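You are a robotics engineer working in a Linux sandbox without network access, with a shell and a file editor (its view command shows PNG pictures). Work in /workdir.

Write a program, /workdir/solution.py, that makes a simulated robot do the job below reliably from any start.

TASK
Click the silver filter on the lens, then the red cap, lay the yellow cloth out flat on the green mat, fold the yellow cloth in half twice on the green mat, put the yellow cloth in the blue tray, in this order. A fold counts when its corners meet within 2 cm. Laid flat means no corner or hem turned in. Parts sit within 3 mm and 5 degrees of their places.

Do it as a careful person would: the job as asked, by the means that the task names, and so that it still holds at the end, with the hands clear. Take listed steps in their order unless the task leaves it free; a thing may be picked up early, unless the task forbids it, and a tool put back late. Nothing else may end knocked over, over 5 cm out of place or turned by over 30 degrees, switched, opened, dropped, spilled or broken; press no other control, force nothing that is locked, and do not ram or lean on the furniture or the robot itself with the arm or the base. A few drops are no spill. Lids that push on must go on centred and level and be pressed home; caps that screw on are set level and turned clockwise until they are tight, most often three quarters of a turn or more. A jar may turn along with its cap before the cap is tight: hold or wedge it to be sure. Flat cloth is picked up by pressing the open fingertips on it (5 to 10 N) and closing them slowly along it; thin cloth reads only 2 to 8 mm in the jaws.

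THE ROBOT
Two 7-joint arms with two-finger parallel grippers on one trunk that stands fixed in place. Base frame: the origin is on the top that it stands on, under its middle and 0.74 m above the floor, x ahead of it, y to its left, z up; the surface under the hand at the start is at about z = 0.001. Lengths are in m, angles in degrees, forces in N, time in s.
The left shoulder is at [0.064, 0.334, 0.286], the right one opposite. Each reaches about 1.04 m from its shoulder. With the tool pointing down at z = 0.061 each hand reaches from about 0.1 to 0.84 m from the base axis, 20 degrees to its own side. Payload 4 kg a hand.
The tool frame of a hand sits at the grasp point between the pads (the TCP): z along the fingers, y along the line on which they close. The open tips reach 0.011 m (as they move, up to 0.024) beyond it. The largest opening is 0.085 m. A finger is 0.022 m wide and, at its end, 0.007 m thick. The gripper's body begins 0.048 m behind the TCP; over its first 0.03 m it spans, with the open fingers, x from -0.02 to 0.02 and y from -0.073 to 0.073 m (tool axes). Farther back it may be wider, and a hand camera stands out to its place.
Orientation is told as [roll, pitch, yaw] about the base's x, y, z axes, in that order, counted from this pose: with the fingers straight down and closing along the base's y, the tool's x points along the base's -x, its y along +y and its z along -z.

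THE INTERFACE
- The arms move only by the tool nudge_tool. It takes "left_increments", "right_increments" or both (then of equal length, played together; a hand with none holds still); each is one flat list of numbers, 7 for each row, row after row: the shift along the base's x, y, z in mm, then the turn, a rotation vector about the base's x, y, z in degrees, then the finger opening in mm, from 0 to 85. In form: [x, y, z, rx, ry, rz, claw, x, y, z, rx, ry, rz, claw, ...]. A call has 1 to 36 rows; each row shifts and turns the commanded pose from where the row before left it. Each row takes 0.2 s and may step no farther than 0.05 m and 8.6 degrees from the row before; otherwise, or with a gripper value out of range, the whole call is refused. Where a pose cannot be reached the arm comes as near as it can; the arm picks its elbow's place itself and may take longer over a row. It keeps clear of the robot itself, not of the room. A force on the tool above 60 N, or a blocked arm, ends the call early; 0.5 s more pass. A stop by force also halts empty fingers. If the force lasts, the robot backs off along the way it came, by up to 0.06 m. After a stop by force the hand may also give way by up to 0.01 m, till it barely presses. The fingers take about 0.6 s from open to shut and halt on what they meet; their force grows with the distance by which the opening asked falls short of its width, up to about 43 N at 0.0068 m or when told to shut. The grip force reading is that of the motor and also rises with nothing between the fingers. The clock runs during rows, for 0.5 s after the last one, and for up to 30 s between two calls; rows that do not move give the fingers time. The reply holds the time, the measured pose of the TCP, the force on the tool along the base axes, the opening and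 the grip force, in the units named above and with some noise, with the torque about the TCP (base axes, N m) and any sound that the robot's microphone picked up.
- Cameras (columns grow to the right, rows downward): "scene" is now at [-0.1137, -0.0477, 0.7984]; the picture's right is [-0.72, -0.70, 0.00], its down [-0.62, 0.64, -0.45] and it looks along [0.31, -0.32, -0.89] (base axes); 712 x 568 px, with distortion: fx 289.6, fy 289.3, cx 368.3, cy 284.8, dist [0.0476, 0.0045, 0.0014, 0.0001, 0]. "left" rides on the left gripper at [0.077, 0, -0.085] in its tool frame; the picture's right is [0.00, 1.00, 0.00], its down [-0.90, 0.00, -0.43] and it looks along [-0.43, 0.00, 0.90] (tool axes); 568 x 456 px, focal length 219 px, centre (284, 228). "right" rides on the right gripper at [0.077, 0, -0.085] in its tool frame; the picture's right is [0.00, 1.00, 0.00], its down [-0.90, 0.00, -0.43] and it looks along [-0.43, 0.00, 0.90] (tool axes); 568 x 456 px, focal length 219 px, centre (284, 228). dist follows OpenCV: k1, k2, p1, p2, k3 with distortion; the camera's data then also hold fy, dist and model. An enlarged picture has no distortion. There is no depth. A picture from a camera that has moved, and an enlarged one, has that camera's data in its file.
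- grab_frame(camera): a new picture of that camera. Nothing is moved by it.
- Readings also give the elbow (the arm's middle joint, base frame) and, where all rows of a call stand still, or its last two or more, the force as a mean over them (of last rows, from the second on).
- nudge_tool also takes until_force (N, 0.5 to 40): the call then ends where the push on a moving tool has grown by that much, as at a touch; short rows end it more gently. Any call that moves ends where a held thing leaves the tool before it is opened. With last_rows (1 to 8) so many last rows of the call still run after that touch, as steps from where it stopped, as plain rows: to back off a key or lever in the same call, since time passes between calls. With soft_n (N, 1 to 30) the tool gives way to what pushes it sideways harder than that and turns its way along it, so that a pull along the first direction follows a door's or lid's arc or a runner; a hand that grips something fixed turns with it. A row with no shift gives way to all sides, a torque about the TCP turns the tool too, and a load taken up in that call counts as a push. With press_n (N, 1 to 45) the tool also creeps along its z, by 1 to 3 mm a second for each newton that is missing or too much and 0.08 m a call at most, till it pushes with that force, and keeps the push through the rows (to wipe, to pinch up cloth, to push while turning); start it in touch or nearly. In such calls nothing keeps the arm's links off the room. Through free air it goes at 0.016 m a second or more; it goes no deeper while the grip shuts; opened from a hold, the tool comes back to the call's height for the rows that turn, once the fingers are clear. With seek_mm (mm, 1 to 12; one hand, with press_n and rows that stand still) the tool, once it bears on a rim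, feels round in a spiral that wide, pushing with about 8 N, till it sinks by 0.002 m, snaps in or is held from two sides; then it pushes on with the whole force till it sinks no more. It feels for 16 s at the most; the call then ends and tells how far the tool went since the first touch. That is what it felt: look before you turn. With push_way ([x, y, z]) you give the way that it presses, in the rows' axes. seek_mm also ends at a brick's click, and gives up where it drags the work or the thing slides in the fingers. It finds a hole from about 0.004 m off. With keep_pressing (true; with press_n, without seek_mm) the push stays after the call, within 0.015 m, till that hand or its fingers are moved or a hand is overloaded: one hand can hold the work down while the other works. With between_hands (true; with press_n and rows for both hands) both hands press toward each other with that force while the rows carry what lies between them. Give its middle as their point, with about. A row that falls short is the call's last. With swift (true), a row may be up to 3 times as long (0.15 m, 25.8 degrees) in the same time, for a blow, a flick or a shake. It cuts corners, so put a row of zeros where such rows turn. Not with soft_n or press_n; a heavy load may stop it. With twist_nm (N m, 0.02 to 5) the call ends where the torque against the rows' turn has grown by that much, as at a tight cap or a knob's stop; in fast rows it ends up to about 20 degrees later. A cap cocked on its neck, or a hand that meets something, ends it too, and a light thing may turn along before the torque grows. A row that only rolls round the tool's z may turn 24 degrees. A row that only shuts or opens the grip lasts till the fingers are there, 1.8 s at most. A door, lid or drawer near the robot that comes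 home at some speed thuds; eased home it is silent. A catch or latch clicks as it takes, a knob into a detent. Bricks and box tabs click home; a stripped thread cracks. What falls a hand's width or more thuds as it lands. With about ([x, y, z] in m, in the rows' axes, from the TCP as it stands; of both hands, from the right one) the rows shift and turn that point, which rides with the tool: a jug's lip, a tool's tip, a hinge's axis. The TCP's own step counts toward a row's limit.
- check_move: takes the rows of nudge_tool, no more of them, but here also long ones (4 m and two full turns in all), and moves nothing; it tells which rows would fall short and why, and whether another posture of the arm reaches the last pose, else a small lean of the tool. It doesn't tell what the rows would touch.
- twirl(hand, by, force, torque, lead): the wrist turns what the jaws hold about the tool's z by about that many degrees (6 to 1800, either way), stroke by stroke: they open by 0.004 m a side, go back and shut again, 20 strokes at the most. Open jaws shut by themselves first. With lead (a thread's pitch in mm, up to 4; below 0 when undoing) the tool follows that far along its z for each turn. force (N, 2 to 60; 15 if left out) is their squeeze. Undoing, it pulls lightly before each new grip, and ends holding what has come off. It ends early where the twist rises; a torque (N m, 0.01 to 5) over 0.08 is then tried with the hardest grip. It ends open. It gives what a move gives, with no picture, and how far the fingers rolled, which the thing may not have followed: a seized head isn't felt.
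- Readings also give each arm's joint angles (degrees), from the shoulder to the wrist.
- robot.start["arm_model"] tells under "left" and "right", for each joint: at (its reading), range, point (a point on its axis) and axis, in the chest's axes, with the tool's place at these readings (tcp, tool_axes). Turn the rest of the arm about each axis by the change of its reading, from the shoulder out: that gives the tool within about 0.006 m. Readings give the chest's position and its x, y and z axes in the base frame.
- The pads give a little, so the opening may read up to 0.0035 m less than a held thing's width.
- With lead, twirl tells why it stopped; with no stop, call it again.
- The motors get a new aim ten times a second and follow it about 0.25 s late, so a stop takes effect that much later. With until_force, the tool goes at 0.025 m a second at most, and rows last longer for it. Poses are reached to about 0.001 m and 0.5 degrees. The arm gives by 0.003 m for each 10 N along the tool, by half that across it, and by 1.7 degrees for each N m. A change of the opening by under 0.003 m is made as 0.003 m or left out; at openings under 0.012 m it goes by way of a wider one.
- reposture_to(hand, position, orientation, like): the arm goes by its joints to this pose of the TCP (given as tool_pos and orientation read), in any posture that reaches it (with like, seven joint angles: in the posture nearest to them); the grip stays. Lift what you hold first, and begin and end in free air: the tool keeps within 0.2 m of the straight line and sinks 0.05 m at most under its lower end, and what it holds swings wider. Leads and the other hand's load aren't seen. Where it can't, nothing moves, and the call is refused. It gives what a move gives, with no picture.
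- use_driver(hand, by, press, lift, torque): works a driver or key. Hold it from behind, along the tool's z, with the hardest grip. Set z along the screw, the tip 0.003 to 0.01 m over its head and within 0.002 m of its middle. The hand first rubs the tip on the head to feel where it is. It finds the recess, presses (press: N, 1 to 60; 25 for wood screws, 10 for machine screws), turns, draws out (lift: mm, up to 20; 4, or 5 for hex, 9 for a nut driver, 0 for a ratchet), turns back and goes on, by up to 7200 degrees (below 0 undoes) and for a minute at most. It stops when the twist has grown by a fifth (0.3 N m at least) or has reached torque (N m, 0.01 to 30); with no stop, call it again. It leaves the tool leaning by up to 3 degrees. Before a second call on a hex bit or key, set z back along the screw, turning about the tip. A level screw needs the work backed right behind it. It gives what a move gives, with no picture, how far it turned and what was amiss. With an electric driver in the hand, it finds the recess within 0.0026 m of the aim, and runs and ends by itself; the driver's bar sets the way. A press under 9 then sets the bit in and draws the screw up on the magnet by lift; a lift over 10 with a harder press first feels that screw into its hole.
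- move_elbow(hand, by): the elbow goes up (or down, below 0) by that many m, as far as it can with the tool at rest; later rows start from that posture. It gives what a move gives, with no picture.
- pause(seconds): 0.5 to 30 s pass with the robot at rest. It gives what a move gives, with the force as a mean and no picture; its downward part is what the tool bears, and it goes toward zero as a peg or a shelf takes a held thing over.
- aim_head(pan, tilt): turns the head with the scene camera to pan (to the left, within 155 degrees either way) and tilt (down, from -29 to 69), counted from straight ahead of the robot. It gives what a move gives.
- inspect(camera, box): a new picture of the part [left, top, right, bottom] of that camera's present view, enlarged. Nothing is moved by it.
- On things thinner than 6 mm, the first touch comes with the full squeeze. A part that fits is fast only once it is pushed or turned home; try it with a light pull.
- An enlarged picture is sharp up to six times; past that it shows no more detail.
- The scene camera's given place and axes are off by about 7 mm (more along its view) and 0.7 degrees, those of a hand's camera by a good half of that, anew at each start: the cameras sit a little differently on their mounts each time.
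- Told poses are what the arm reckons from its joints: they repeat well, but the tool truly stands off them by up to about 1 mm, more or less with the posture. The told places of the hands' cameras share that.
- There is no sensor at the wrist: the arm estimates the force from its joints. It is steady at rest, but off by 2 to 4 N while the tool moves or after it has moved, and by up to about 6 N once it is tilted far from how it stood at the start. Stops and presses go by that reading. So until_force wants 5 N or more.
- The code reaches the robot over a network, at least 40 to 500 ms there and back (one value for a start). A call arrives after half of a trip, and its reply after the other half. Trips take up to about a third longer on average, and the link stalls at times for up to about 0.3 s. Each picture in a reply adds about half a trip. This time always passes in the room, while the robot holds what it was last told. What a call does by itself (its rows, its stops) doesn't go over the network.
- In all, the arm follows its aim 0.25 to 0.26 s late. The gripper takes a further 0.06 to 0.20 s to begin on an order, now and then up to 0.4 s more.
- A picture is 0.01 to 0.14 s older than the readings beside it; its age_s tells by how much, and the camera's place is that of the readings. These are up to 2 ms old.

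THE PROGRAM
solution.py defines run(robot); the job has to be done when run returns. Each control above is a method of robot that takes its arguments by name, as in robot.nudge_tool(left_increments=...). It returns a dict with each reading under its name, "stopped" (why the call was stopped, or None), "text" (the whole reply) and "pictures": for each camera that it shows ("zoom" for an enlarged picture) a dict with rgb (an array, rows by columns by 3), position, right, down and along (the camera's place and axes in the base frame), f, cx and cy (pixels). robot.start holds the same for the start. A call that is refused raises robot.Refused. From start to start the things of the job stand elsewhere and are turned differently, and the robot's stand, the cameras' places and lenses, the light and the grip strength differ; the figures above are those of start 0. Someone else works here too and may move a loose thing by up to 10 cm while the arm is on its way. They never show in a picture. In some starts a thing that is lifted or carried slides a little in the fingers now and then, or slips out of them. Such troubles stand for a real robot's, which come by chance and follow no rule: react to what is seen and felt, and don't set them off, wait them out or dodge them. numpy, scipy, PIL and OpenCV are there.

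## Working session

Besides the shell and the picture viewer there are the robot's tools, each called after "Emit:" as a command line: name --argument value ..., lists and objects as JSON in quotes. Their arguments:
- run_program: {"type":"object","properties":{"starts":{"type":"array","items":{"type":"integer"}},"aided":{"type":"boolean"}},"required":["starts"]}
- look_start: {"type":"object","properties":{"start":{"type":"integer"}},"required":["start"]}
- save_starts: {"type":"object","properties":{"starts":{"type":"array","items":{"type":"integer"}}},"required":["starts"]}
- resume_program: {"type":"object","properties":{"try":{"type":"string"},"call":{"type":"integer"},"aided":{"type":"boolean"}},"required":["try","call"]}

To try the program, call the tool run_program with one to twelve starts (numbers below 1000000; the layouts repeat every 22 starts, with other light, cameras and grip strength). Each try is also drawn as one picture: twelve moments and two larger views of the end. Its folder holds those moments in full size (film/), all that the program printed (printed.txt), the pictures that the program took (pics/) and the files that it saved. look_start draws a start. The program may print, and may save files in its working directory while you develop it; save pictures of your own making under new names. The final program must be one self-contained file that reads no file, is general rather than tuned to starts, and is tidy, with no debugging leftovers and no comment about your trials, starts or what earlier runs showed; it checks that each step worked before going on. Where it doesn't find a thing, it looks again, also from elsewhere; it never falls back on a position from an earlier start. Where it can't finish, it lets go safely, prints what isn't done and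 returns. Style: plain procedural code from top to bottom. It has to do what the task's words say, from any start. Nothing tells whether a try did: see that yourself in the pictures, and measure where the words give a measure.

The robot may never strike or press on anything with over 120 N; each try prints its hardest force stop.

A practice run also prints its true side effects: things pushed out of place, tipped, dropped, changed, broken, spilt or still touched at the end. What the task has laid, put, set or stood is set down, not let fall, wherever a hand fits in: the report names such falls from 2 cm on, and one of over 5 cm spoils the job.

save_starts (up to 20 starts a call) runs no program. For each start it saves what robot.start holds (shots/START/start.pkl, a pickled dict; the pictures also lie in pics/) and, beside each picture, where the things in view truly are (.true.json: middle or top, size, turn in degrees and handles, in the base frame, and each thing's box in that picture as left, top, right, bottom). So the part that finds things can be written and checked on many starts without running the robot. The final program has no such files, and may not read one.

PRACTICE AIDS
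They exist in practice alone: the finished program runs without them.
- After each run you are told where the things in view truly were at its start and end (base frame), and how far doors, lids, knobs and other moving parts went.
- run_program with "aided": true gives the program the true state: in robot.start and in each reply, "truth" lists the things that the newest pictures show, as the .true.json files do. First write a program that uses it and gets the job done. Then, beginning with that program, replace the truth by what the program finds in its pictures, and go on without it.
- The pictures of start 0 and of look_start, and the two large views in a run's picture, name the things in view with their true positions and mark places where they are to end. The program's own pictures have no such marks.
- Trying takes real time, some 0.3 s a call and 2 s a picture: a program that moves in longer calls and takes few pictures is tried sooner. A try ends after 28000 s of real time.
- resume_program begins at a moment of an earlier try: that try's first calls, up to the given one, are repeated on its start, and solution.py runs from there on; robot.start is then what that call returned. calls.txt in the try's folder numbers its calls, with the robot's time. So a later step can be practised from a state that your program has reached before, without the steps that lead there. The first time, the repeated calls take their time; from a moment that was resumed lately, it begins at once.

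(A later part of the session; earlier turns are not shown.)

```bash
cd /workdir; ls; ls dev; wc -l src/*; cat dev/mk.sh
```

```text
__pycache__
dev
my
pics
runs
shots
solution.py
src
start0
base.py
c1.py
c2.py
dbg.py
ds.py
e1.py
e10.py
e11.py
e12.py
e13.py
e14.py
e15.py
e16.py
e17.py
e18.py
e19.py
e2.py
e20.py
e21.py
e22.py
e3.py
e4.py
e5.py
e6.py
e7.py
e8.py
e9.py
e_cloth_v1.py
e_cloth_v2.py
e_flip64.py
ev.py
ev2.py
ev3.py
f1.py
f1b.py
fs.py
fs1.py
kin.py
last.sh
lay.py
lg.py
load.py
lowv.py
m1.py
m2.py
m3.py
map.py
mk.sh
mock.py
mont.py
outl.py
p1.py
p2.py
p3.py
p4.py
q1.py
q10.py
q11.py
q12.py
q13.py
q14.py
q15.py
q16.py
q17.py
q18.py
q19.py
q2.py
q20.py
q21.py
q22.py
q23.py
q24.py
q25.py
q26.py
q27.py
q28.py
q29.py
q3.py
q30.py
q31.py
q32.py
q33.py
q34.py
q35.py
q36.py
q37.py
q38.py
q39.py
q4.py
q40.py
q5.py
q6.py
q7.py
q8.py
q9.py
show.sh
src_v1
src_v3
src_v4
src_v5
st.py
states.py
t1.py
t10.py
t11.py
t12.py
t13.py
t14.py
t15.py
t2.py
t20.py
t21.py
t22.py
t3.py
t4.py
t5.py
t6.py
t7.py
t8.py
t9.py
v.py
z.sh
zs.sh
  182 src/a_motion.py
  182 src/b_camera.py
  328 src/c_parts.py
  173 src/d_cloth_vision.py
  425 src/e_cloth.py
   67 src/f_main.py
 1357 total
#!/bin/bash
# mk.sh [experiment [run whose state is embedded]] : builds solution.py
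cd /workdir
if [ -z "$1" ]; then cat src/*.py > solution.py; else cat src/*.py dev/dbg.py dev/$1.py > solution.py; fi
if [ -n "$2" ]; then python3 -c "
import zlib,base64,glob
print('STATE =', base64.b64encode(zlib.compress(open(glob.glob('runs/$2/**/state.pkl', recursive=True)[0],'rb').read())))" >> solution.py; fi
if [ -n "$3" ]; then echo "$3" >> solution.py; fi
python3 -m py_compile solution.py
```

```bash
cd /workdir; cat src/e_cloth.py
```

```text
# ---------------------------------------------------------------- holding the cloth

LAYER = 0.85      # the cloth's thickness under the fingertips, in mm
NO_WAY = np.zeros(2)


def surroundings():
    """What the hands must not meet while they work on the mat and over the tray."""
    points = bench['clutter']
    points = points[(outside(bench['mat'], points[:, :2]) > 0.02) & (outside(bench['tray'], points[:, :2]) > 0.02)]
    stack = column([*bench['lens'], 0], [*bench['lens'], STACK_TOP['cap']], 0.025)
    behind_tray = bench['tray'][1] + np.sign(bench['tray'][1] - bench['mat'][1]) * (bench['tray'][4] / 2 + 0.03)
    wall = np.mgrid[-0.2:0.6:0.015, 0:1, 0:0.6:0.015].reshape(3, -1).T + [0, behind_tray, 0]
    return cKDTree(np.vstack([robot_surfaces(), points, stack, wall]))


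def plan_pinches(spots, later=()):
    """A cost and poses for pinching at each hand's spot: a place, the way that the jaws close, and its slack in degrees.

    `later` lists goals, as for `guide`, whose yaws count from these poses."""
    obstacles = surroundings()
    options = {}
    for hand, (place, inward, slack) in spots.items():
        found = []
        for off in np.arange(-slack, slack + 1, 10):
            for yaw in (heading(inward) + off + 90, heading(inward) + off - 90):
                poses = [wound(hand, [*place, 0.002, yaw, *(lean * unit(yaw))]) for lean in range(-36, 37, 3)]
                costs = [crowding(hand, [pose, at_height(pose, 0.1)], obstacles) + (length(pose[4:]) / 20) ** 2 for pose in poses]
                best = np.argmin(costs)
                extra = (off / 30) ** 2 + ((poses[best][3] - azimuth(hand, poses[best]) - 180) / 180) ** 8
                for goal in later:
                    wanted = {hand: np.array([*goal[hand][:3], poses[best][3] + goal[hand][3], 0, 0])}
                    there = eased(wanted, wanted, obstacles)[hand]
                    extra += crowding(hand, [there], obstacles) + (length(there - wanted[hand]) / 30) ** 2
                found += [(costs[i] + extra, poses[i]) for i in range(best % 2, len(poses), 2)]
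        options[hand] = sorted(found, key=lambda option: option[0])[:20]
    choices = [dict(zip(spots, choice)) for choice in product(*options.values())]
    plans = [{hand: pose for hand, (_, pose) in choice.items()} for choice in choices]
    costs = [sum(cost for cost, _ in choice.values()) + 3 * np.sum(strains(plan, obstacles) ** 2) for choice, plan in zip(choices, plans)]
    return min(costs), plans[np.argmin(costs)]


def hem_spot(outline, place, across, bite):
    """The spot for taking all layers of the hem at this place: `bite` inside it, the way that `across` leads."""
    offsets = outline - place
    under_fingers = (np.abs(offsets @ unit(heading(across) + 90)) < 0.012) & (np.abs(offsets @ across) < 0.04)
    return place + (min(offsets[under_fingers] @ across, default=0) + bite) * across, across, 0


def jaw_way(pose, inward, width, layers=0):
    """Poses that shut the jaws step by step on the pose, the inner finger standing still on the cloth.

    The hand tilts so that the outer finger scrapes along the mat, under the lowest layer."""
    widths = [*np.linspace(width, 12, int(np.ceil((width - 12) / 7)) + 1), 0]
    tilts = np.degrees(np.arcsin(layers * LAYER / (np.maximum(widths, 12) + 7)))
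    return [gripping(pose + [*(-inward * width / 2000), -tip_shortfall(width), 0, *(tilt * inward)], width)
            for width, tilt in zip(widths, tilts)]


def holds_cloth(hand, least=0.001):
    return opening[hand] == 0 and least < readings[hand + '_gripper_width'] < 0.025


def apart(poses):
    """The poses, drawn away from each other if the hands would be close."""
    if len(poses) < 2:
        return poses
    between = (poses['left'] - poses['right'])[:2]
    extra = max(0.3 - length(between), 0) / 2 * direction(between)
    return {'right': shifted(poses['right'], -extra), 'left': shifted(poses['left'], extra)}


def hover(poses):
    """Brings the hands over their poses, and makes sure that the cloth still lies as it did."""
    for hand in HANDS:
        if hand not in poses or hand == 'left' and len(poses) == 2:
            park(hand)
    high = apart({hand: backed_off(pose, 0.17) for hand, pose in poses.items()})
    for hand, pose in eased(high, high, surroundings()).items():
        rise(hand)
        swing(hand, pose)
    move({hand: [gripping(backed_off(pose, 0.07), 48)] for hand, pose in poses.items()})
    if cloth_has_moved():
        raise Trouble('the cloth has been moved')


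def pinch(poses, inwards, width, layers=1):
    """Presses the open fingertips on the cloth and closes them along it; a hand that misses tries again, harder."""
    hover(poses)
    hands = list(poses)
    for attempt in range(3):
        ways = {hand: jaw_way(shifted(poses[hand], z=0.002 + 0.001 * layers), inwards[hand], width, layers) for hand in hands}
        move({hand: [way[0] + [0, 0, z, 0, 0, 0, 0] for z in (0.03, 0.012, 0.006, 0)] for hand, way in ways.items()})
        move({hand: way[:1] * 3 + way + way[-1:] for hand, way in ways.items()},
             press_n=8 + layers + 2 * attempt, push_way=[0, 0, -1])
        hands = [hand for hand in hands if not holds_cloth(hand, 0.0018)]
        if not hands:
            return
        let_go({hand: inwards[hand] for hand in hands}, width, 0.02, press_n=4, push_way=[0, 0, -1])
    raise Trouble('the fingers did not catch the cloth')


def let_go(inwards, width=46, lift=0.08, **options):
    ways = {hand: jaw_way(where(hand), inward, width)[::-1] for hand, inward in inwards.items()}
    move({hand: way[:1] * 3 + way + way[-1:] for hand, way in ways.items()}, **options)
    guide([{hand: shifted(where(hand), z=lift)[:4] for hand in inwards}], 0.04)


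def guide(goals, step=0.016, **options):
    """Takes the hands through the goals: for each hand its fingertips' place, its yaw and, if given, its opening."""
    obstacles = surroundings()
    poses = {hand: where(hand) for hand in goals[0]}
    last, ways = dict(poses), {hand: [] for hand in poses}
    for goal in goals:
        ends = {hand: np.array([*goal[hand][:4], 0, 0], float) for hand in goal}
        count = int(max(length((ends[hand] - last[hand])[:3]) for hand in goal) / 0.06) + 1
        for part in np.arange(1, count + 1) / count:
            wanted = {hand: (last[hand] + part * (ends[hand] - last[hand])) * [1, 1, 1, 1, 0, 0] for hand in goal}
            poses = eased(wanted, poses, obstacles)
            for hand in ways:
                ways[hand].append(np.append(poses[hand], goal[hand][4:]))
        last = ends
    return move(ways, step, **options)


def carry(goals, step=0.016, **options):
    if not (guide(goals, step, **options) or options) or not all(holds_cloth(hand) for hand in goals[0]):
        raise Trouble('the cloth has slipped from the fingers')


def abreast(middle, z, half, yaws, *width):
    """A goal for both hands, the left one `half` from the middle and the right one opposite."""
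    return {hand: [*(middle + sign * half), z, yaws[hand], *width] for hand, sign in zip(HANDS, (-1, 1))}


def held_line():
    """The middle between the hands, the way from there to the left one, and their yaws."""
    right, left = (where(hand) for hand in HANDS)
    return (right[:2] + left[:2]) / 2, (left[:2] - right[:2]) / 2, {'right': right[3], 'left': left[3]}


def clear_hands():
    """Both hands rise, and the left one draws back toward its side."""
    poses = {hand: at_height(where(hand), max(where(hand)[2], 0.18)) for hand in HANDS}
    aside = {'right': poses['right'], 'left': shifted(poses['left'], (0, np.clip(0.1 - poses['left'][1], 0, 0.15)))}
    guide([{hand: pose[:4] for hand, pose in goal.items()} for goal in (poses, aside)], 0.04)


def put_cloth_down():
    """After a mishap: the hands set down what they still hold, from high up on a slant, so that it does not heap."""
    holding = [hand for hand in HANDS if holds_cloth(hand)]
    if holding and where(holding[0])[2] > 0.09:
        middle, half, yaws = held_line()
        across = unit(heading(half) + 90)
        to_centre = np.array([bench['far'] - SIDE / 2, bench['lane']]) - middle
        guide([abreast(middle + (across @ to_centre + np.copysign(0.12, across @ to_centre)) * across, 0.04, half, yaws)])
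    if holding:
        move({hand: [at_height(where(hand), 0.015)] for hand in holding}, 0.02, until_force=10)
    move({hand: [gripping(where(hand), max(opening[hand], 40))] for hand in HANDS})
    clear_hands()


# ---------------------------------------------------------------- laying the cloth flat

NEAREST = 0.074      # how near to the camera mast the cloth can hang


def choose_workplace():
    """Where the cloth is to lie: its far hem, and its middle along y, straight ahead of what stands on the mat."""
    mat = bench['mat']
    lane = min((0.0, FOOT['right'][1], FOOT['left'][1]), key=lambda y: abs(y - mat[1]))
    edge = mat[0] + mat[3] / 2
    room = (mat[4] - SIDE) / 2 - 0.03
    away = np.sign(mat[1] - bench['lens'][1])
    lane = away * max(away * lane, away * bench['lens'][1] + SIDE / 2 + 0.08)
    bench.update(lane=np.clip(lane, mat[1] - room, mat[1] + room), far=np.clip(NEAREST + SIDE, edge - 0.02, edge - 0.005))


def tip_pairs(outline, spent):
    """Pairs of tips for the right and the left hand, those first that look most like the ends of one hem.

    With each comes whether it is the clean far hem of a cloth that lies well open. Pairs near `spent` places rank lower."""
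    pairs = []
    for right, left in permutations(tips_of(outline), 2):
        across = left[0] - right[0]
        turn, span = wrapped(90 - heading(across)), length(across)
        if span > 0.16 and abs(turn) < 100:
            far = area_of(outline) > 0.55 and abs(turn) < 45 and unit(-turn) @ (right[0] - outline.mean(axis=0)) > 0.06
            ready = far and 0.315 < span < 0.365 and all(
                tip[3] and abs(wrapped(heading(tip[1]) + turn - way)) < 22 for tip, way in ((right, 135), (left, 225)))
            cost = (((span - 0.34) / (0.03 if span > 0.34 else 0.05)) ** 2 + (turn / 70) ** 2 - 4 * far - 3 * ready
                    + sum((max(tip[2] - 90, 0) / 17) ** 2 - 3 * tip[3] for tip in (right, left))
                    + 4 * sum(np.linalg.norm(places - [right[0], left[0]], axis=1).max() < 0.09 for places in spent))
            pairs.append((cost, {'right': right, 'left': left}, ready))
    return [pair[1:] for pair in sorted(pairs, key=lambda pair: pair[0])]


def grip_at(hand, outline, tip, toward):
    """How the hand takes the cloth at a tip: a clean corner by the hem that leads `toward` the other hand, else from above.

    Gives the spot, the way that the cloth runs on from there, and how much of the hem the grip gives up."""
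    place, inward, _, clean = tip
    along, across = sorted((unit(heading(inward) + bend) for bend in (45, -45)), key=lambda hem: -hem @ toward)
    grips = [(hem_spot(outline, place + 0.028 * along, across, 0.032), along, 0.028)] if clean else []
    grips += [((place + depth * inward, inward, 40), toward, 0.7 * depth) for depth in (0.045, 0.07, 0.095)]
    return next((grip for grip in grips if plan_pinches({hand: grip[0]})[0] < 4), grips[-1])


def hem_ways(spots):
    """The way into the cloth for each hand that takes a hem; a spot with slack is pinched from above."""
    return {hand: NO_WAY if slack else inward for hand, (_, inward, slack) in spots.items()}


def lay_along(track, outline, tips):
    """Takes the cloth at two tips, stretches it and carries it through the track's x and z; tells whether they were in reach."""
    across = direction(tips['left'][0] - tips['right'][0])
    spots, turns, taut = {}, {}, SIDE
    for hand, sign in zip(HANDS, (1, -1)):
        spots[hand], along, inset = grip_at(hand, outline, tips[hand], sign * across)
        turns[hand] = wrapped(90 - heading(sign * along))
        taut -= inset

    def goals(width, yaws):
        return [abreast(np.array([x, bench['lane']]), z, np.array([0, width / 2]), yaws) for x, z in track]

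    cost, poses = plan_pinches(spots, goals(taut, turns)[1::len(track) - 2])
    if cost > 20:
        return False
    pinch(poses, hem_ways(spots), 44)
    middle, half, yaws = held_line()
    carry([abreast(middle, 0.08, half, yaws)])
    if length(half) < taut / 2:
        carry([abreast(middle, 0.08, direction(half) * taut / 2, yaws)], 0.003, until_force=7)
    carry(goals(2 * length(held_line()[1]) - 0.004, {hand: yaws[hand] + turns[hand] for hand in HANDS}))
    return True


def combing(x):
    """The start of a track on which the cloth comes to hang free at x, and the mat combs its free hem out to the far side."""
    return [(0.3, 0.2), (x, 0.34), (x, 0.29), (x - 0.09, 0.247), (x - 0.233, 0.17)]


def open_further(outline, spent, laid_out, from_above):
    """Lifts the cloth by two tips till it hangs free and lays it down again; tells whether it was laid out for good.

    A cloth that is ready for it, and was not just laid out, is laid away from the robot. Else it is laid toward the robot,
    on a way that is shallow at first, so that the mat combs the two free corners out to the far side."""
    far, near = bench['far'], max(bench['far'] - SIDE, NEAREST)
    away = [(0.3, 0.3), (near, 0.36), (near, 0.335), (far - 0.045, 0.04), (far - 0.025, 0.012), (far - 0.025, 0.005)]
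    toward = combing(far + 0.015) + [(max(far - 0.315, 0.125), 0.015)]
    for tips, ready in tip_pairs(outline, spent[-4:])[:6]:
        if from_above and not ready:
            tips = {hand: (*tip[:3], False) for hand, tip in tips.items()}
        spent.append(np.array([tips[hand][0] for hand in HANDS]))
        if ready and not laid_out and lay_along(away, outline, tips):
            spent.clear()
            let_go(dict.fromkeys(HANDS, unit(180)))
            return True
        if lay_along(toward, outline, tips):
            spent[-1] = np.array([where(hand)[:2] for hand in HANDS])
            let_go(dict.fromkeys(HANDS, NO_WAY), 48, press_n=4, push_way=[0, 0, -1])
            return False
        spent.pop()
    return untwist(outline)


def untwist(outline):
    """One hand lifts the cloth by a tip till it hangs free, and draws it across the mat."""
    away = np.sign(bench['mat'][1] - bench['lens'][1])
    hand = min(HANDS, key=lambda hand: abs(bench['mat'][1] + 0.15 * away - FOOT[hand][1]))
    for tip in sorted(tips_of(outline), key=lambda tip: tip[2] - 40 * tip[3]):
        spots = {hand: grip_at(hand, outline, tip, tip[1])[0]}
        cost, poses = plan_pinches(spots)
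        if cost < 10:
            pinch(poses, hem_ways(spots), 44)
            start = where(hand)
            track = [(0, 0.48), (-0.17, 0.48), (-0.17, 0.43), (-0.04, 0.35), (0.14, 0.21), (0.22, 0.015)]
            goals = [at_height(start, 0.1)[:4]]
            for aside, z in track:
                pose = placed(at_height(start, z), (bench['far'] - 0.17, bench['mat'][1] + away * aside))
                goals.append([*pose[:3], azimuth(hand, pose) + np.clip(start[3] - azimuth(hand, start), 60, 300)])
            carry([{hand: goal} for goal in goals], 0.02)
            let_go({hand: NO_WAY}, 48, press_n=4, push_way=[0, 0, -1])
            return False
    raise Trouble("the cloth's corners are out of reach")


# ---------------------------------------------------------------- folding

def fold_once(outline):
    """Lifts the cloth by its far hem, lays the free half down with its hem at the far side, and the held half back over it."""
    x, lane = bench['far'] - 0.005, bench['lane']
    right, left = quadrangle(outline)[1:3]
    tips = {hand: (corner, unit(heading(left - right) + bend), 90, True) for hand, corner, bend in zip(HANDS, (right, left), (45, 135))}
    track = combing(x) + [(x - 0.225, 0.135)]
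    if not lay_along(track, outline, tips):
        raise Trouble("the cloth's corners are out of reach")
    _, half, yaws = held_line()
    for tries_left in reversed(range(3)):
        ends = {hand: see_corner(hand, np.array([x - 0.01, lane + sign * SIDE / 2]), np.array([1, sign]), 0.07)
                for hand, sign in zip(HANDS, (-1, 1))}
        hem = ends['left'][0] - ends['right'][0]
        if all(whole for _, whole in ends.values()) and length(hem) > SIDE - 0.008 and abs(hem[0]) < 0.04 or not tries_left:
            break
        carry([abreast(np.array([along, lane]), z, half, yaws) for along, z in [(x - 0.1, 0.3)] + track[1:]])

    way = unit(heading(hem) - 90)
    landing = ends['right'][0] + hem / 2 - 0.024 * way
    half, yaws = direction(hem) * length(half), {hand: yaw + heading(hem) - heading(half) for hand, yaw in yaws.items()}

    def stroke(steps):
        return [abreast(landing + ahead / 1000 * way, z / 1000, half, yaws, *width) for ahead, z, *width in steps]

    carry(stroke([(-75, 100), (-15, 30), (0, 16)]))
    let_go(dict.fromkeys(HANDS, -way), lift=0.025)
    half += 0.01 * direction(half)
    guide(stroke([(12, 35, 6)] * 3 + [(12, 16, 6), (12, 3, 6), (12, 3, 6), (12, 40, 6)]), 0.006)
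    clear_hands()


def iron(corner, way, along):
    """Flattens the creased hem at a corner: one finger pins the cloth, the other strokes outward as the jaws open."""
    plans = [plan_pinches({hand: (corner - 0.02 * way, way, 0)}) for hand in HANDS]
    (hand, pose), = min(plans, key=lambda plan: plan[0])[1].items()
    pose = at_height(pose, MAT_Z + 4 * LAYER / 1000)
    park(other(hand))
    rise(hand, 0.1)
    swing(hand, backed_off(pose, 0.1))
    for inset in (0.042, 0.012):
        stroke = jaw_way(shifted(placed(pose, corner + inset * along - 0.085 * way), z=0.003), -way, 85, -4)[-2::-1]
        move({hand: [stroke[0] + [0, 0, z, 0, 0, 0, 0] for z in (0.04, 0.04, 0.04, 0.012, 0.004)]}, 0.03)
        move({hand: stroke[:1] * 3 + stroke + stroke[-1:]}, press_n=7, push_way=[0, 0, -1])
        rise(hand, 0.045)


def fold_again(outline):
    """Takes both layers at the end away from the tray, and turns that end over onto the other."""
    corners = quadrangle(outline)
    order = (3, 2, 0, 1) if bench['tray'][1] < bench['lane'] else (1, 0, 2, 3)
    held, ends = (dict(zip(HANDS, corners[list(pair)])) for pair in (order[:2], order[2:]))
    way = direction(sum(ends.values()) - sum(held.values()))
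    along = {hand: direction(held[other(hand)] - held[hand]) for hand in HANDS}
    insets = {hand: 0.025 if held[hand][0] > corners[:, 0].mean() else 0.045 for hand in HANDS}
    spots = {hand: hem_spot(outline, held[hand] + insets[hand] * along[hand], way, 0.064) for hand in HANDS}
    cost, poses = plan_pinches(spots, [{hand: [*(spots[hand][0] + 0.1 * way), 0.012, 0] for hand in HANDS}])
    if cost > 40:
        raise Trouble("the cloth's corners are out of reach")
    pinch(poses, hem_ways(spots), 72, 2)

    def targets(expected, within):
        return {hand: see_corner(hand, expected[hand], way - along[hand], within)[0] for hand in HANDS}

    def between(ends):
        return sum(ends[hand] + insets[hand] * along[hand] for hand in HANDS) / 2

    # Lifted straight up, the cloth draws its other end along, into easy reach.
    middle, half, yaws = held_line()
    carry([abreast(middle - 0.045 * way, 0.22, half, yaws)], 0.02)
    ends = targets({hand: held[hand] + 0.18 * way for hand in HANDS}, 0.06)
    for steps, within in (([(0.19, 0.11)], 0.04), ([(0.14, 0.09), (0.09, 0.045)], 0.025)):
        carry([abreast(between(ends) - behind * way, z, half, yaws) for behind, z in steps])
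        ends = targets(ends, within)
        half = direction(ends['left'] - ends['right']) * length(half)
    way = direction(way - (way @ direction(half)) * direction(half))
    landing = between(ends) - 0.056 * way

    def stroke(steps):
        return [abreast(landing + ahead / 1000 * way, MAT_Z + 0.004 + z / 1000, half, yaws, *width) for ahead, z, *width in steps]

    carry(stroke([(0, 7)]))
    # The rear finger tips the standing hem over.
    guide(stroke([(4, 7, 12), (14, 16, 24), (30, 30, 30), (50, 42, 30), (55, 70, 30)]), 0.009)
    clear_hands()
    for hand, sign in zip(HANDS, (1, -1)):
        iron(ends[hand], way, sign * direction(half))


# ---------------------------------------------------------------- into the tray

def drag_track(start, pointing, tray, hand):
    """Goals that draw the folded cloth by a corner along a diagonal of the tray; the hand turns as the cloth does."""
    toward = np.sign(tray[1] - start[1])
    if tray[0] + 0.18 < bench['far']:
        way = [(0.13, -0.13), (-0.069, 0.069)]
    else:      # No room beyond the tray: the cloth comes in from the near side.
        way = [(-0.1, -0.16), (-0.1, -0.05), (0.056, 0.078)]
    corners = [start] + [tray[:2] + x * unit(tray[2]) + toward * y * unit(tray[2] + 90) for x, y in way]
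    end = corners[-1]
    goals, turn, tail = [], 0.0, start - 0.155 * pointing
    for place in np.vstack([np.linspace(a, b, int(length(b - a) / 0.04) + 2)[1:] for a, b in zip(corners, corners[1:])]):
        turn += wrapped(heading(place - tail) - heading(pointing))
        pointing = direction(place - tail)
        tail = place - 0.155 * pointing
        goals.append({hand: [*place, min(0.055, 0.02 + length(place - start) / 5, 0.012 + length(place - end) * 0.6), turn]})
    return goals


def lies_in_tray():
    tray, pic = see_tray()
    outline = cloth_outline([pic], tray[:2], TRAY_RIM_Z)
    return outline is not None and outside(tray, outline).max() < 0.002


def into_tray(outline):
    """Squeezes the tip where the four corners meet and draws the cloth over the rim, so that its layers stay on each other."""
    tray = see_tray()[0]
    hand = min(HANDS, key=lambda hand: abs(length(tray[:2] - FOOT[hand]) - 0.55))
    tip, *beside = quadrangle(outline)[[1, 0, 2] if tray[1] < bench['lane'] else [2, 1, 3]]
    inward = direction(sum(direction(corner - tip) for corner in beside))
    place = tip + 0.024 * inward
    goals = drag_track(place, -inward, tray, hand)
    cost, poses = plan_pinches({hand: (place, unit(heading(inward) + 90), 0)}, goals[2::4] + goals[-1:])
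    if cost > 40:
        raise Trouble('the cloth or the tray is out of reach')
    pinch(poses, {hand: NO_WAY}, 85)
    if length(where(other(hand))[:2] - tray[:2]) < 0.3:
        swing(other(hand), PARKED[other(hand)] + [0.29, 0, 0.12, 0, 30, 0])
    yaw = where(hand)[3]
    carry([{hand: [*goal[hand][:3], yaw + goal[hand][3]]} for goal in goals], 0.02)
    # The fingers let go, and pat the tip's ridge flat.
    x, y, _, yaw = where(hand)[:4]
    steps = [(3, 0), (3, 12), (3, 30), (50, 30), (50, 6), (50, 6), (50, 6), (5, 6), (60, 6)]
    guide([{hand: [x, y, TRAY_FLOOR_Z + z / 1000, yaw, width]} for z, width in steps], 0.009)
```

```bash
cd /workdir; cat src/a_motion.py src/b_camera.py
```

```text
"""Click the filter and the cap on the lens, lay the cloth flat, fold it twice and put it in the tray.

A hand's pose is [x, y, z, yaw, lean x, lean y]: the place of the shut fingertips, the turn about the
vertical (0: closing along y) and the way that the fingers lean from straight down, in degrees.
"""
from itertools import permutations, product

import cv2
import numpy as np
from scipy.optimize import least_squares
from scipy.spatial import cKDTree
from scipy.spatial.transform import Rotation

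HANDS = ('right', 'left')
FOOT = {'right': np.array([0.06, -0.33]), 'left': np.array([0.06, 0.33])}
SHOULDER_Z, UPPER_ARM, FOREARM, WRIST_TO_TIP, TCP_TO_TIP = 0.286, 0.421, 0.314, 0.334, 0.024
DOWN = np.diag([-1.0, 1.0, -1.0])
UP = np.array([0.0, 0.0, 1.0])

robot = None
readings = {}
opening = {}


class Trouble(Exception):
    """A step went wrong."""


# ---------------------------------------------------------------- geometry

def unit(degrees):
    return np.array([np.cos(np.radians(degrees)), np.sin(np.radians(degrees))])


def heading(v):
    return float(np.degrees(np.arctan2(v[1], v[0])))


def length(v):
    return float(np.linalg.norm(v))


def direction(v):
    return np.asarray(v, float) / max(length(v), 1e-9)


def wrapped(degrees):
    return (degrees + 180) % 360 - 180


def other(hand):
    return HANDS[1 - HANDS.index(hand)]


def tool_axes(pose):
    lean, spin = (cv2.Rodrigues(np.radians(turn))[0] for turn in ([pose[5], -pose[4], 0.0], [0.0, 0.0, pose[3]]))
    return lean @ spin @ DOWN


def shifted(pose, xy=(0, 0), z=0.0):
    return pose + [xy[0], xy[1], z, 0, 0, 0]


def at_height(pose, z):
    return shifted(pose, z=z - pose[2])


def tip_shortfall(width):
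    """How much higher the fingertips stand at this opening (mm) than when shut, in m."""
    return 0.057 * (0.9947 - np.sqrt(1 - ((width / 2 - 5.86) / 57) ** 2))


# ---------------------------------------------------------------- the arms

def arm_points(hand, pose):
    """Shoulder, elbow and wrist for this pose with the elbow up, and by how much it overtaxes the joints."""
    fingers = tool_axes(pose)[:, 2]
    shoulder = np.array([*FOOT[hand], SHOULDER_Z])
    wrist = pose[:3] - WRIST_TO_TIP * fingers
    span = length(wrist - shoulder)
    along = (wrist - shoulder) / span
    reach = np.clip((UPPER_ARM ** 2 - FOREARM ** 2 + span ** 2) / (2 * span), 0, UPPER_ARM)
    elbow = shoulder + reach * along + np.sqrt(UPPER_ARM ** 2 - reach ** 2) * direction(UP - along[2] * along)
    bend = np.degrees(np.arccos(np.clip(direction(wrist - elbow) @ fingers, -1, 1)))
    spin = pose[3] - heading(along)
    excess = np.maximum([(0.254 - span) / 0.004, (span - 0.71) / 0.002, (bend - 108) / 2,
                         (0.17 - length((wrist - shoulder)[:2])) / 0.005, (abs(spin - 180) - 170) / 1.5], 0)
    return shoulder, elbow, wrist, excess


def azimuth(hand, pose):
    return heading(pose[:2] - WRIST_TO_TIP * tool_axes(pose)[:2, 2] - FOOT[hand])


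def wound(hand, pose):
    """The same pose with its yaw counted within the travel of the last joint."""
    pose = np.array(pose, float)
    pose[3] -= 360 * np.floor((pose[3] - azimuth(hand, pose)) / 360)
    return pose


def where(hand):
    axes = Rotation.from_euler('xyz', readings[hand + '_orientation'], degrees=True).as_matrix() @ DOWN
    fingers = axes[:, 2]
    lean = direction(fingers[:2]) * np.degrees(np.arccos(np.clip(-fingers[2], -1, 1)))
    pose = np.array([*(np.array(readings[hand + '_tool_pos']) + TCP_TO_TIP * fingers), 0, *lean])
    spin = tool_axes(pose).T @ axes
    last_joint = readings[hand + '_joint angles'][6] * (1 if hand == 'right' else -1)
    about = azimuth(hand, pose) + 180 + last_joint
    pose[3] = about + wrapped(heading([spin[1, 1], spin[0, 1]]) - about)
    return pose


def note(reply):
    readings.update(reply)
    return reply


def rows_through(ways, step, turn=8.0):
    """Rows that take the hands in step through their lists of poses; a seventh number sets the opening."""
    last = {hand: where(hand) for hand in ways}
    grip = dict(opening)
    rows = {hand: [] for hand in ways}
    for goals in zip(*ways.values()):
        count = 1
        for hand, goal in zip(ways, goals):
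            change = goal[:6] - last[hand]
            swing = np.hypot(change[3], 1.2 * length(change[4:]))
            count = max(count, np.ceil(length(change[:3]) / step), np.ceil(swing / turn))
        for hand, goal in zip(ways, goals):
            grip[hand] = goal[6] if len(goal) > 6 else grip[hand]
            poses = np.linspace(last[hand], goal[:6], int(count) + 1)
            for a, b in zip(poses, poses[1:]):
                before, after = tool_axes(a), tool_axes(b)
                shift = b[:3] - a[:3] - TCP_TO_TIP * (after - before)[:, 2]
                spin = Rotation.from_matrix(after @ before.T).as_rotvec(degrees=True)
                rows[hand].append([*(1000 * shift), *spin, grip[hand]])
            last[hand] = goal[:6]
    return rows


def increments(rows, first=0):
    return {hand + '_increments': [float(v) for row in rows[hand][first:first + 36] for v in row] for hand in rows}


def play(rows, **options):
    """Runs the rows; tells whether they all ran."""
    for first in range(0, len(next(iter(rows.values()))), 36):
        reply = note(robot.nudge_tool(**increments(rows, first), **options))
        for hand in rows:
            opening[hand] = rows[hand][first:first + 36][-1][6]
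        if reply['stopped'] or 'out of reach' in reply['text']:
            return False
    return True


def move(ways, step=0.04, **options):
    return play(rows_through(ways, step), **options)


def gripping(pose, width):
    return np.append(pose[:6], width)


def elbow_up_joints(hand, pose):
    shoulder, elbow, wrist, _ = arm_points(hand, pose)
    turn = azimuth(hand, pose)
    upper, fore, fingers = (np.degrees(np.arctan2(v[:2] @ unit(turn), v[2])) % 360
                            for v in (elbow - shoulder, wrist - elbow, tool_axes(pose)[:, 2]))
    sign = 1 if hand == 'right' else -1
    spin = np.clip(pose[3] - turn - 180, -172, 172)
    return [float(v) for v in (sign * turn, wrapped(upper), 0, wrapped(fore - upper), 0, fingers - fore, sign * spin)]


def swing(hand, pose):
    """Through free air to the pose, with the elbow up."""
    axes = tool_axes(pose)
    note(robot.reposture_to(hand=hand, position=[float(v) for v in pose[:3] - TCP_TO_TIP * axes[:, 2]],
                            orientation=[float(v) for v in Rotation.from_matrix(axes @ DOWN).as_euler('xyz', True)],
                            like=elbow_up_joints(hand, pose)))
    if length(readings[hand + '_elbow'] - arm_points(hand, pose)[1]) > 0.08:
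        note(robot.move_elbow(hand=hand, by=0.3))


# ---------------------------------------------------------------- cameras

MAT_Z = 0.002
mounts = {name: np.zeros(6) for name in ('scene',) + HANDS}


def picture(name, aim=None, zoom=1.0):
    """A new picture of a camera, enlarged round the point `aim` if one is given."""
    if aim is None:
        return dict(robot.grab_frame(camera=name)['pictures'][name], name=name)
    pose = where(name)
    axes = tool_axes(pose)
    x, y, z = axes.T @ (np.asarray(aim) - pose[:3]) + [-0.077, 0, 0.085 + TCP_TO_TIP]
    size = np.array([568, 456])
    middle = size / 2 + 219 * np.array([y, -0.9 * x - 0.43 * z]) / max(0.9 * z - 0.43 * x, 0.01)
    corner = np.clip(middle - size / zoom / 2, 0, size - size / zoom)
    box = [int(v) for v in (*corner, *(corner + size / zoom))]
    return dict(robot.inspect(camera=name, box=box)['pictures']['zoom'], name=name)


def camera_pose(pic, mount=None):
    """Place and axes of the camera, corrected for how it really sits on its mount."""
    mount = mounts[pic['name']] if mount is None else mount
    axes = np.column_stack([pic['right'], pic['down'], pic['along']])
    return pic['position'] + axes @ mount[:3], axes @ Rotation.from_rotvec(mount[3:]).as_matrix()


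def radial_stretch(pic, flat):
    k1, k2 = pic.get('dist', (0, 0))[:2]
    r2 = np.sum(flat ** 2, axis=-1, keepdims=True)
    return 1 + k1 * r2 + k2 * r2 ** 2


def to_pixels(pic, points):
    place, axes = camera_pose(pic)
    seen = (np.asarray(points) - place) @ axes
    flat = np.clip(seen[..., :2] / np.maximum(seen[..., 2:], 1e-3), -3, 3)
    return flat * radial_stretch(pic, flat) * pic['f'] + [pic['cx'], pic['cy']] - 0.5


def to_plane(pic, pixels, z, mount=None):
    """Where the rays of these pixels meet the level plane at height z."""
    bent = (np.asarray(pixels) + 0.5 - [pic['cx'], pic['cy']]) / pic['f']
    flat = bent
    for _ in range(5 if 'dist' in pic else 0):
        flat = bent / radial_stretch(pic, flat)
    place, axes = camera_pose(pic, mount)
    rays = flat @ axes[:, :2].T + axes[:, 2]
    return place[:2] + rays[..., :2] * (z - place[2]) / np.minimum(rays[..., 2:], -1e-3)


def sample(pic, points, image=None):
    """Colours (or another image's values) at a grid of points; black where the picture ends."""
    pixels = to_pixels(pic, points).astype(np.float32)
    return cv2.remap(pic['rgb'] if image is None else image, pixels[..., 0], pixels[..., 1], cv2.INTER_LINEAR)


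def in_view(pic, points):
    """Whether the points lie in the picture, clear of the camera's own open gripper."""
    pixels = to_pixels(pic, points)
    inside = np.all((pixels > 1) & (pixels < np.array(pic['rgb'].shape[1::-1]) - 2), axis=-1)
    sideways, downward = np.moveaxis((pixels - [pic['cx'], pic['cy']]) / pic['f'], -1, 0)
    return inside & ((pic['name'] == 'scene') | (downward < np.where(np.abs(sideways) < 0.34, 0.66, 0.15)))


def grid(middle, half, cell, z):
    """Points of a level square; a cell's [column, row] counts along [x, y]."""
    steps = np.arange(-round(half / cell), round(half / cell) + 1) * cell
    x, y = np.meshgrid(middle[0] + steps, middle[1] + steps)
    return np.dstack([x, y, np.full_like(x, z)])


def channels(rgb):
    return [channel.astype(np.float32) + 1 for channel in np.moveaxis(rgb, -1, 0)]


def is_green(rgb):
    r, g, b = channels(rgb)
    return (g > 1.12 * r) & (g > 1.04 * b) & (g > 35)


def is_yellow(rgb):
    r, g, b = channels(rgb)
    glaring = (g > 215) & (r > 0.88 * g) & (g - b > 0.8 * (r - b)) & (b < 0.82 * g)
    return glaring | (2 * g - r - b > 0.2 * g) & (r > 0.93 * g) & (b < 0.66 * g) & (g > 25)


def is_blue(rgb):
    r, g, b = channels(rgb)
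    return (b > 1.45 * r) & (b > 1.15 * g) & (b > 35)


def is_red(rgb):
    r, g, b = channels(rgb)
    return (r > 1.6 * g) & (g < 1.28 * b) & (r > 90)


def is_wood(rgb):
    r, g, b = channels(rgb)
    return (r > 1.1 * g) & (r < 1.6 * g) & (g > 1.12 * b) & (2 * g - r - b < 0.18 * g) & (r > 70)


def is_bare(rgb):
    return is_wood(rgb) | is_green(rgb) | is_yellow(rgb)


def cleaned(mask, size):
    return cv2.morphologyEx(mask.astype(np.uint8), cv2.MORPH_OPEN, np.ones((size, size), np.uint8))


def largest_part(mask):
    count, labels, stats, _ = cv2.connectedComponentsWithStats(mask)
    return (labels == 1 + np.argmax(stats[1:, cv2.CC_STAT_AREA])).astype(np.uint8) if count > 1 else mask


# ---------------------------------------------------------------- mat, tray and the cameras' mounts

def rectangle_around(points):
    """The smallest rectangle round the points: [x, y, turn within 45 degrees, length along x, along y]."""
    (x, y), (a, b), turn = cv2.minAreaRect(np.float32(points))
    quarters = round(turn / 90)
    return np.array([x, y, turn - 90 * quarters, *((b, a) if quarters % 2 else (a, b))])


def outside(rectangle, points):
    """How far the points lie outside the rectangle; negative inside."""
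    offset = np.asarray(points) - rectangle[:2]
    along = np.abs(offset @ unit(rectangle[2])) - rectangle[3] / 2
    across = np.abs(offset @ unit(rectangle[2] + 90)) - rectangle[4] / 2
    return np.maximum(along, across)


def rough_mat(pics):
    points = grid((0.25, 0), 1.0, 0.004, MAT_Z)
    views = [sample(pic, points) for pic in pics]
    green = cleaned(np.any([is_green(view) for view in views], axis=0), 7)
    yellow = cleaned(np.any([is_yellow(view) for view in views], axis=0), 7)
    green &= largest_part(cv2.dilate(green | yellow, np.ones((9, 9), np.uint8)))
    return rectangle_around(points[green > 0][:, :2]) if green.sum() > 4000 else None


def mat_edge_pixels(pic):
    """Pixels, to a fraction, at which the green of the mat meets the wood."""
    rgb = cv2.GaussianBlur(pic['rgb'], (0, 0), 0.8)
    r, g, b = channels(rgb)
    greenness = g - r
    green, wood = cleaned(is_green(rgb), 3) > 0, cleaned(is_wood(rgb), 3) > 0
    found = []
    for step in ((0, 1), (0, -1), (1, 0), (-1, 0)):
        def ahead(image, count):
            return np.roll(image, (-count * step[0], -count * step[1]), axis=(0, 1))
        level = (ahead(greenness, -3) + ahead(greenness, 4)) / 2
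        here, there = greenness - level, ahead(greenness, 1) - level
        edge = ahead(green, -3) & ahead(wood, 4) & (here >= 0) & (there < 0)
        rows, columns = np.nonzero(edge[5:-5, 5:-5])
        part = (here / np.maximum(here - there, 1e-3))[rows + 5, columns + 5]
        found.append(np.column_stack([columns + 5 + step[1] * part, rows + 5 + step[0] * part]))
    return np.vstack(found)[::3]


def calibrate(pics, mat):
    """Finds the mounts, and the mat, for which all pictures agree on the mat's edges."""
    edges = [mat_edge_pixels(pic) for pic in pics]
    spread = np.concatenate([[0.007] * 3 + [0.012] * 3] + [[0.004] * 3 + [0.007] * 3] * 2)

    def misses(values, pic, pixels):
        mount = values[5:].reshape(3, 6)[list(mounts).index(pic['name'])]
        return outside(values[:5], to_plane(pic, pixels, MAT_Z, mount))

    values = np.concatenate([mat, *mounts.values()])
    for gate in (0.04, 0.012, 0.003):
        kept = [(pic, edge[np.abs(misses(values, pic, edge)) < gate]) for pic, edge in zip(pics, edges)]

        def errors(values):
            edge_errors = [misses(values, pic, edge) * (0.3 if 'dist' in pic else 1) for pic, edge in kept]
            return np.concatenate(edge_errors + [0.001 * values[5:] / spread])
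        scale = np.concatenate([[0.005, 0.005, 1, 0.005, 0.005], spread])
        values = least_squares(errors, values, loss='soft_l1', f_scale=gate / 4, x_scale=scale, max_nfev=15).x
    mounts.update(zip(mounts, values[5:].reshape(3, 6)))
    return values[:5]
```

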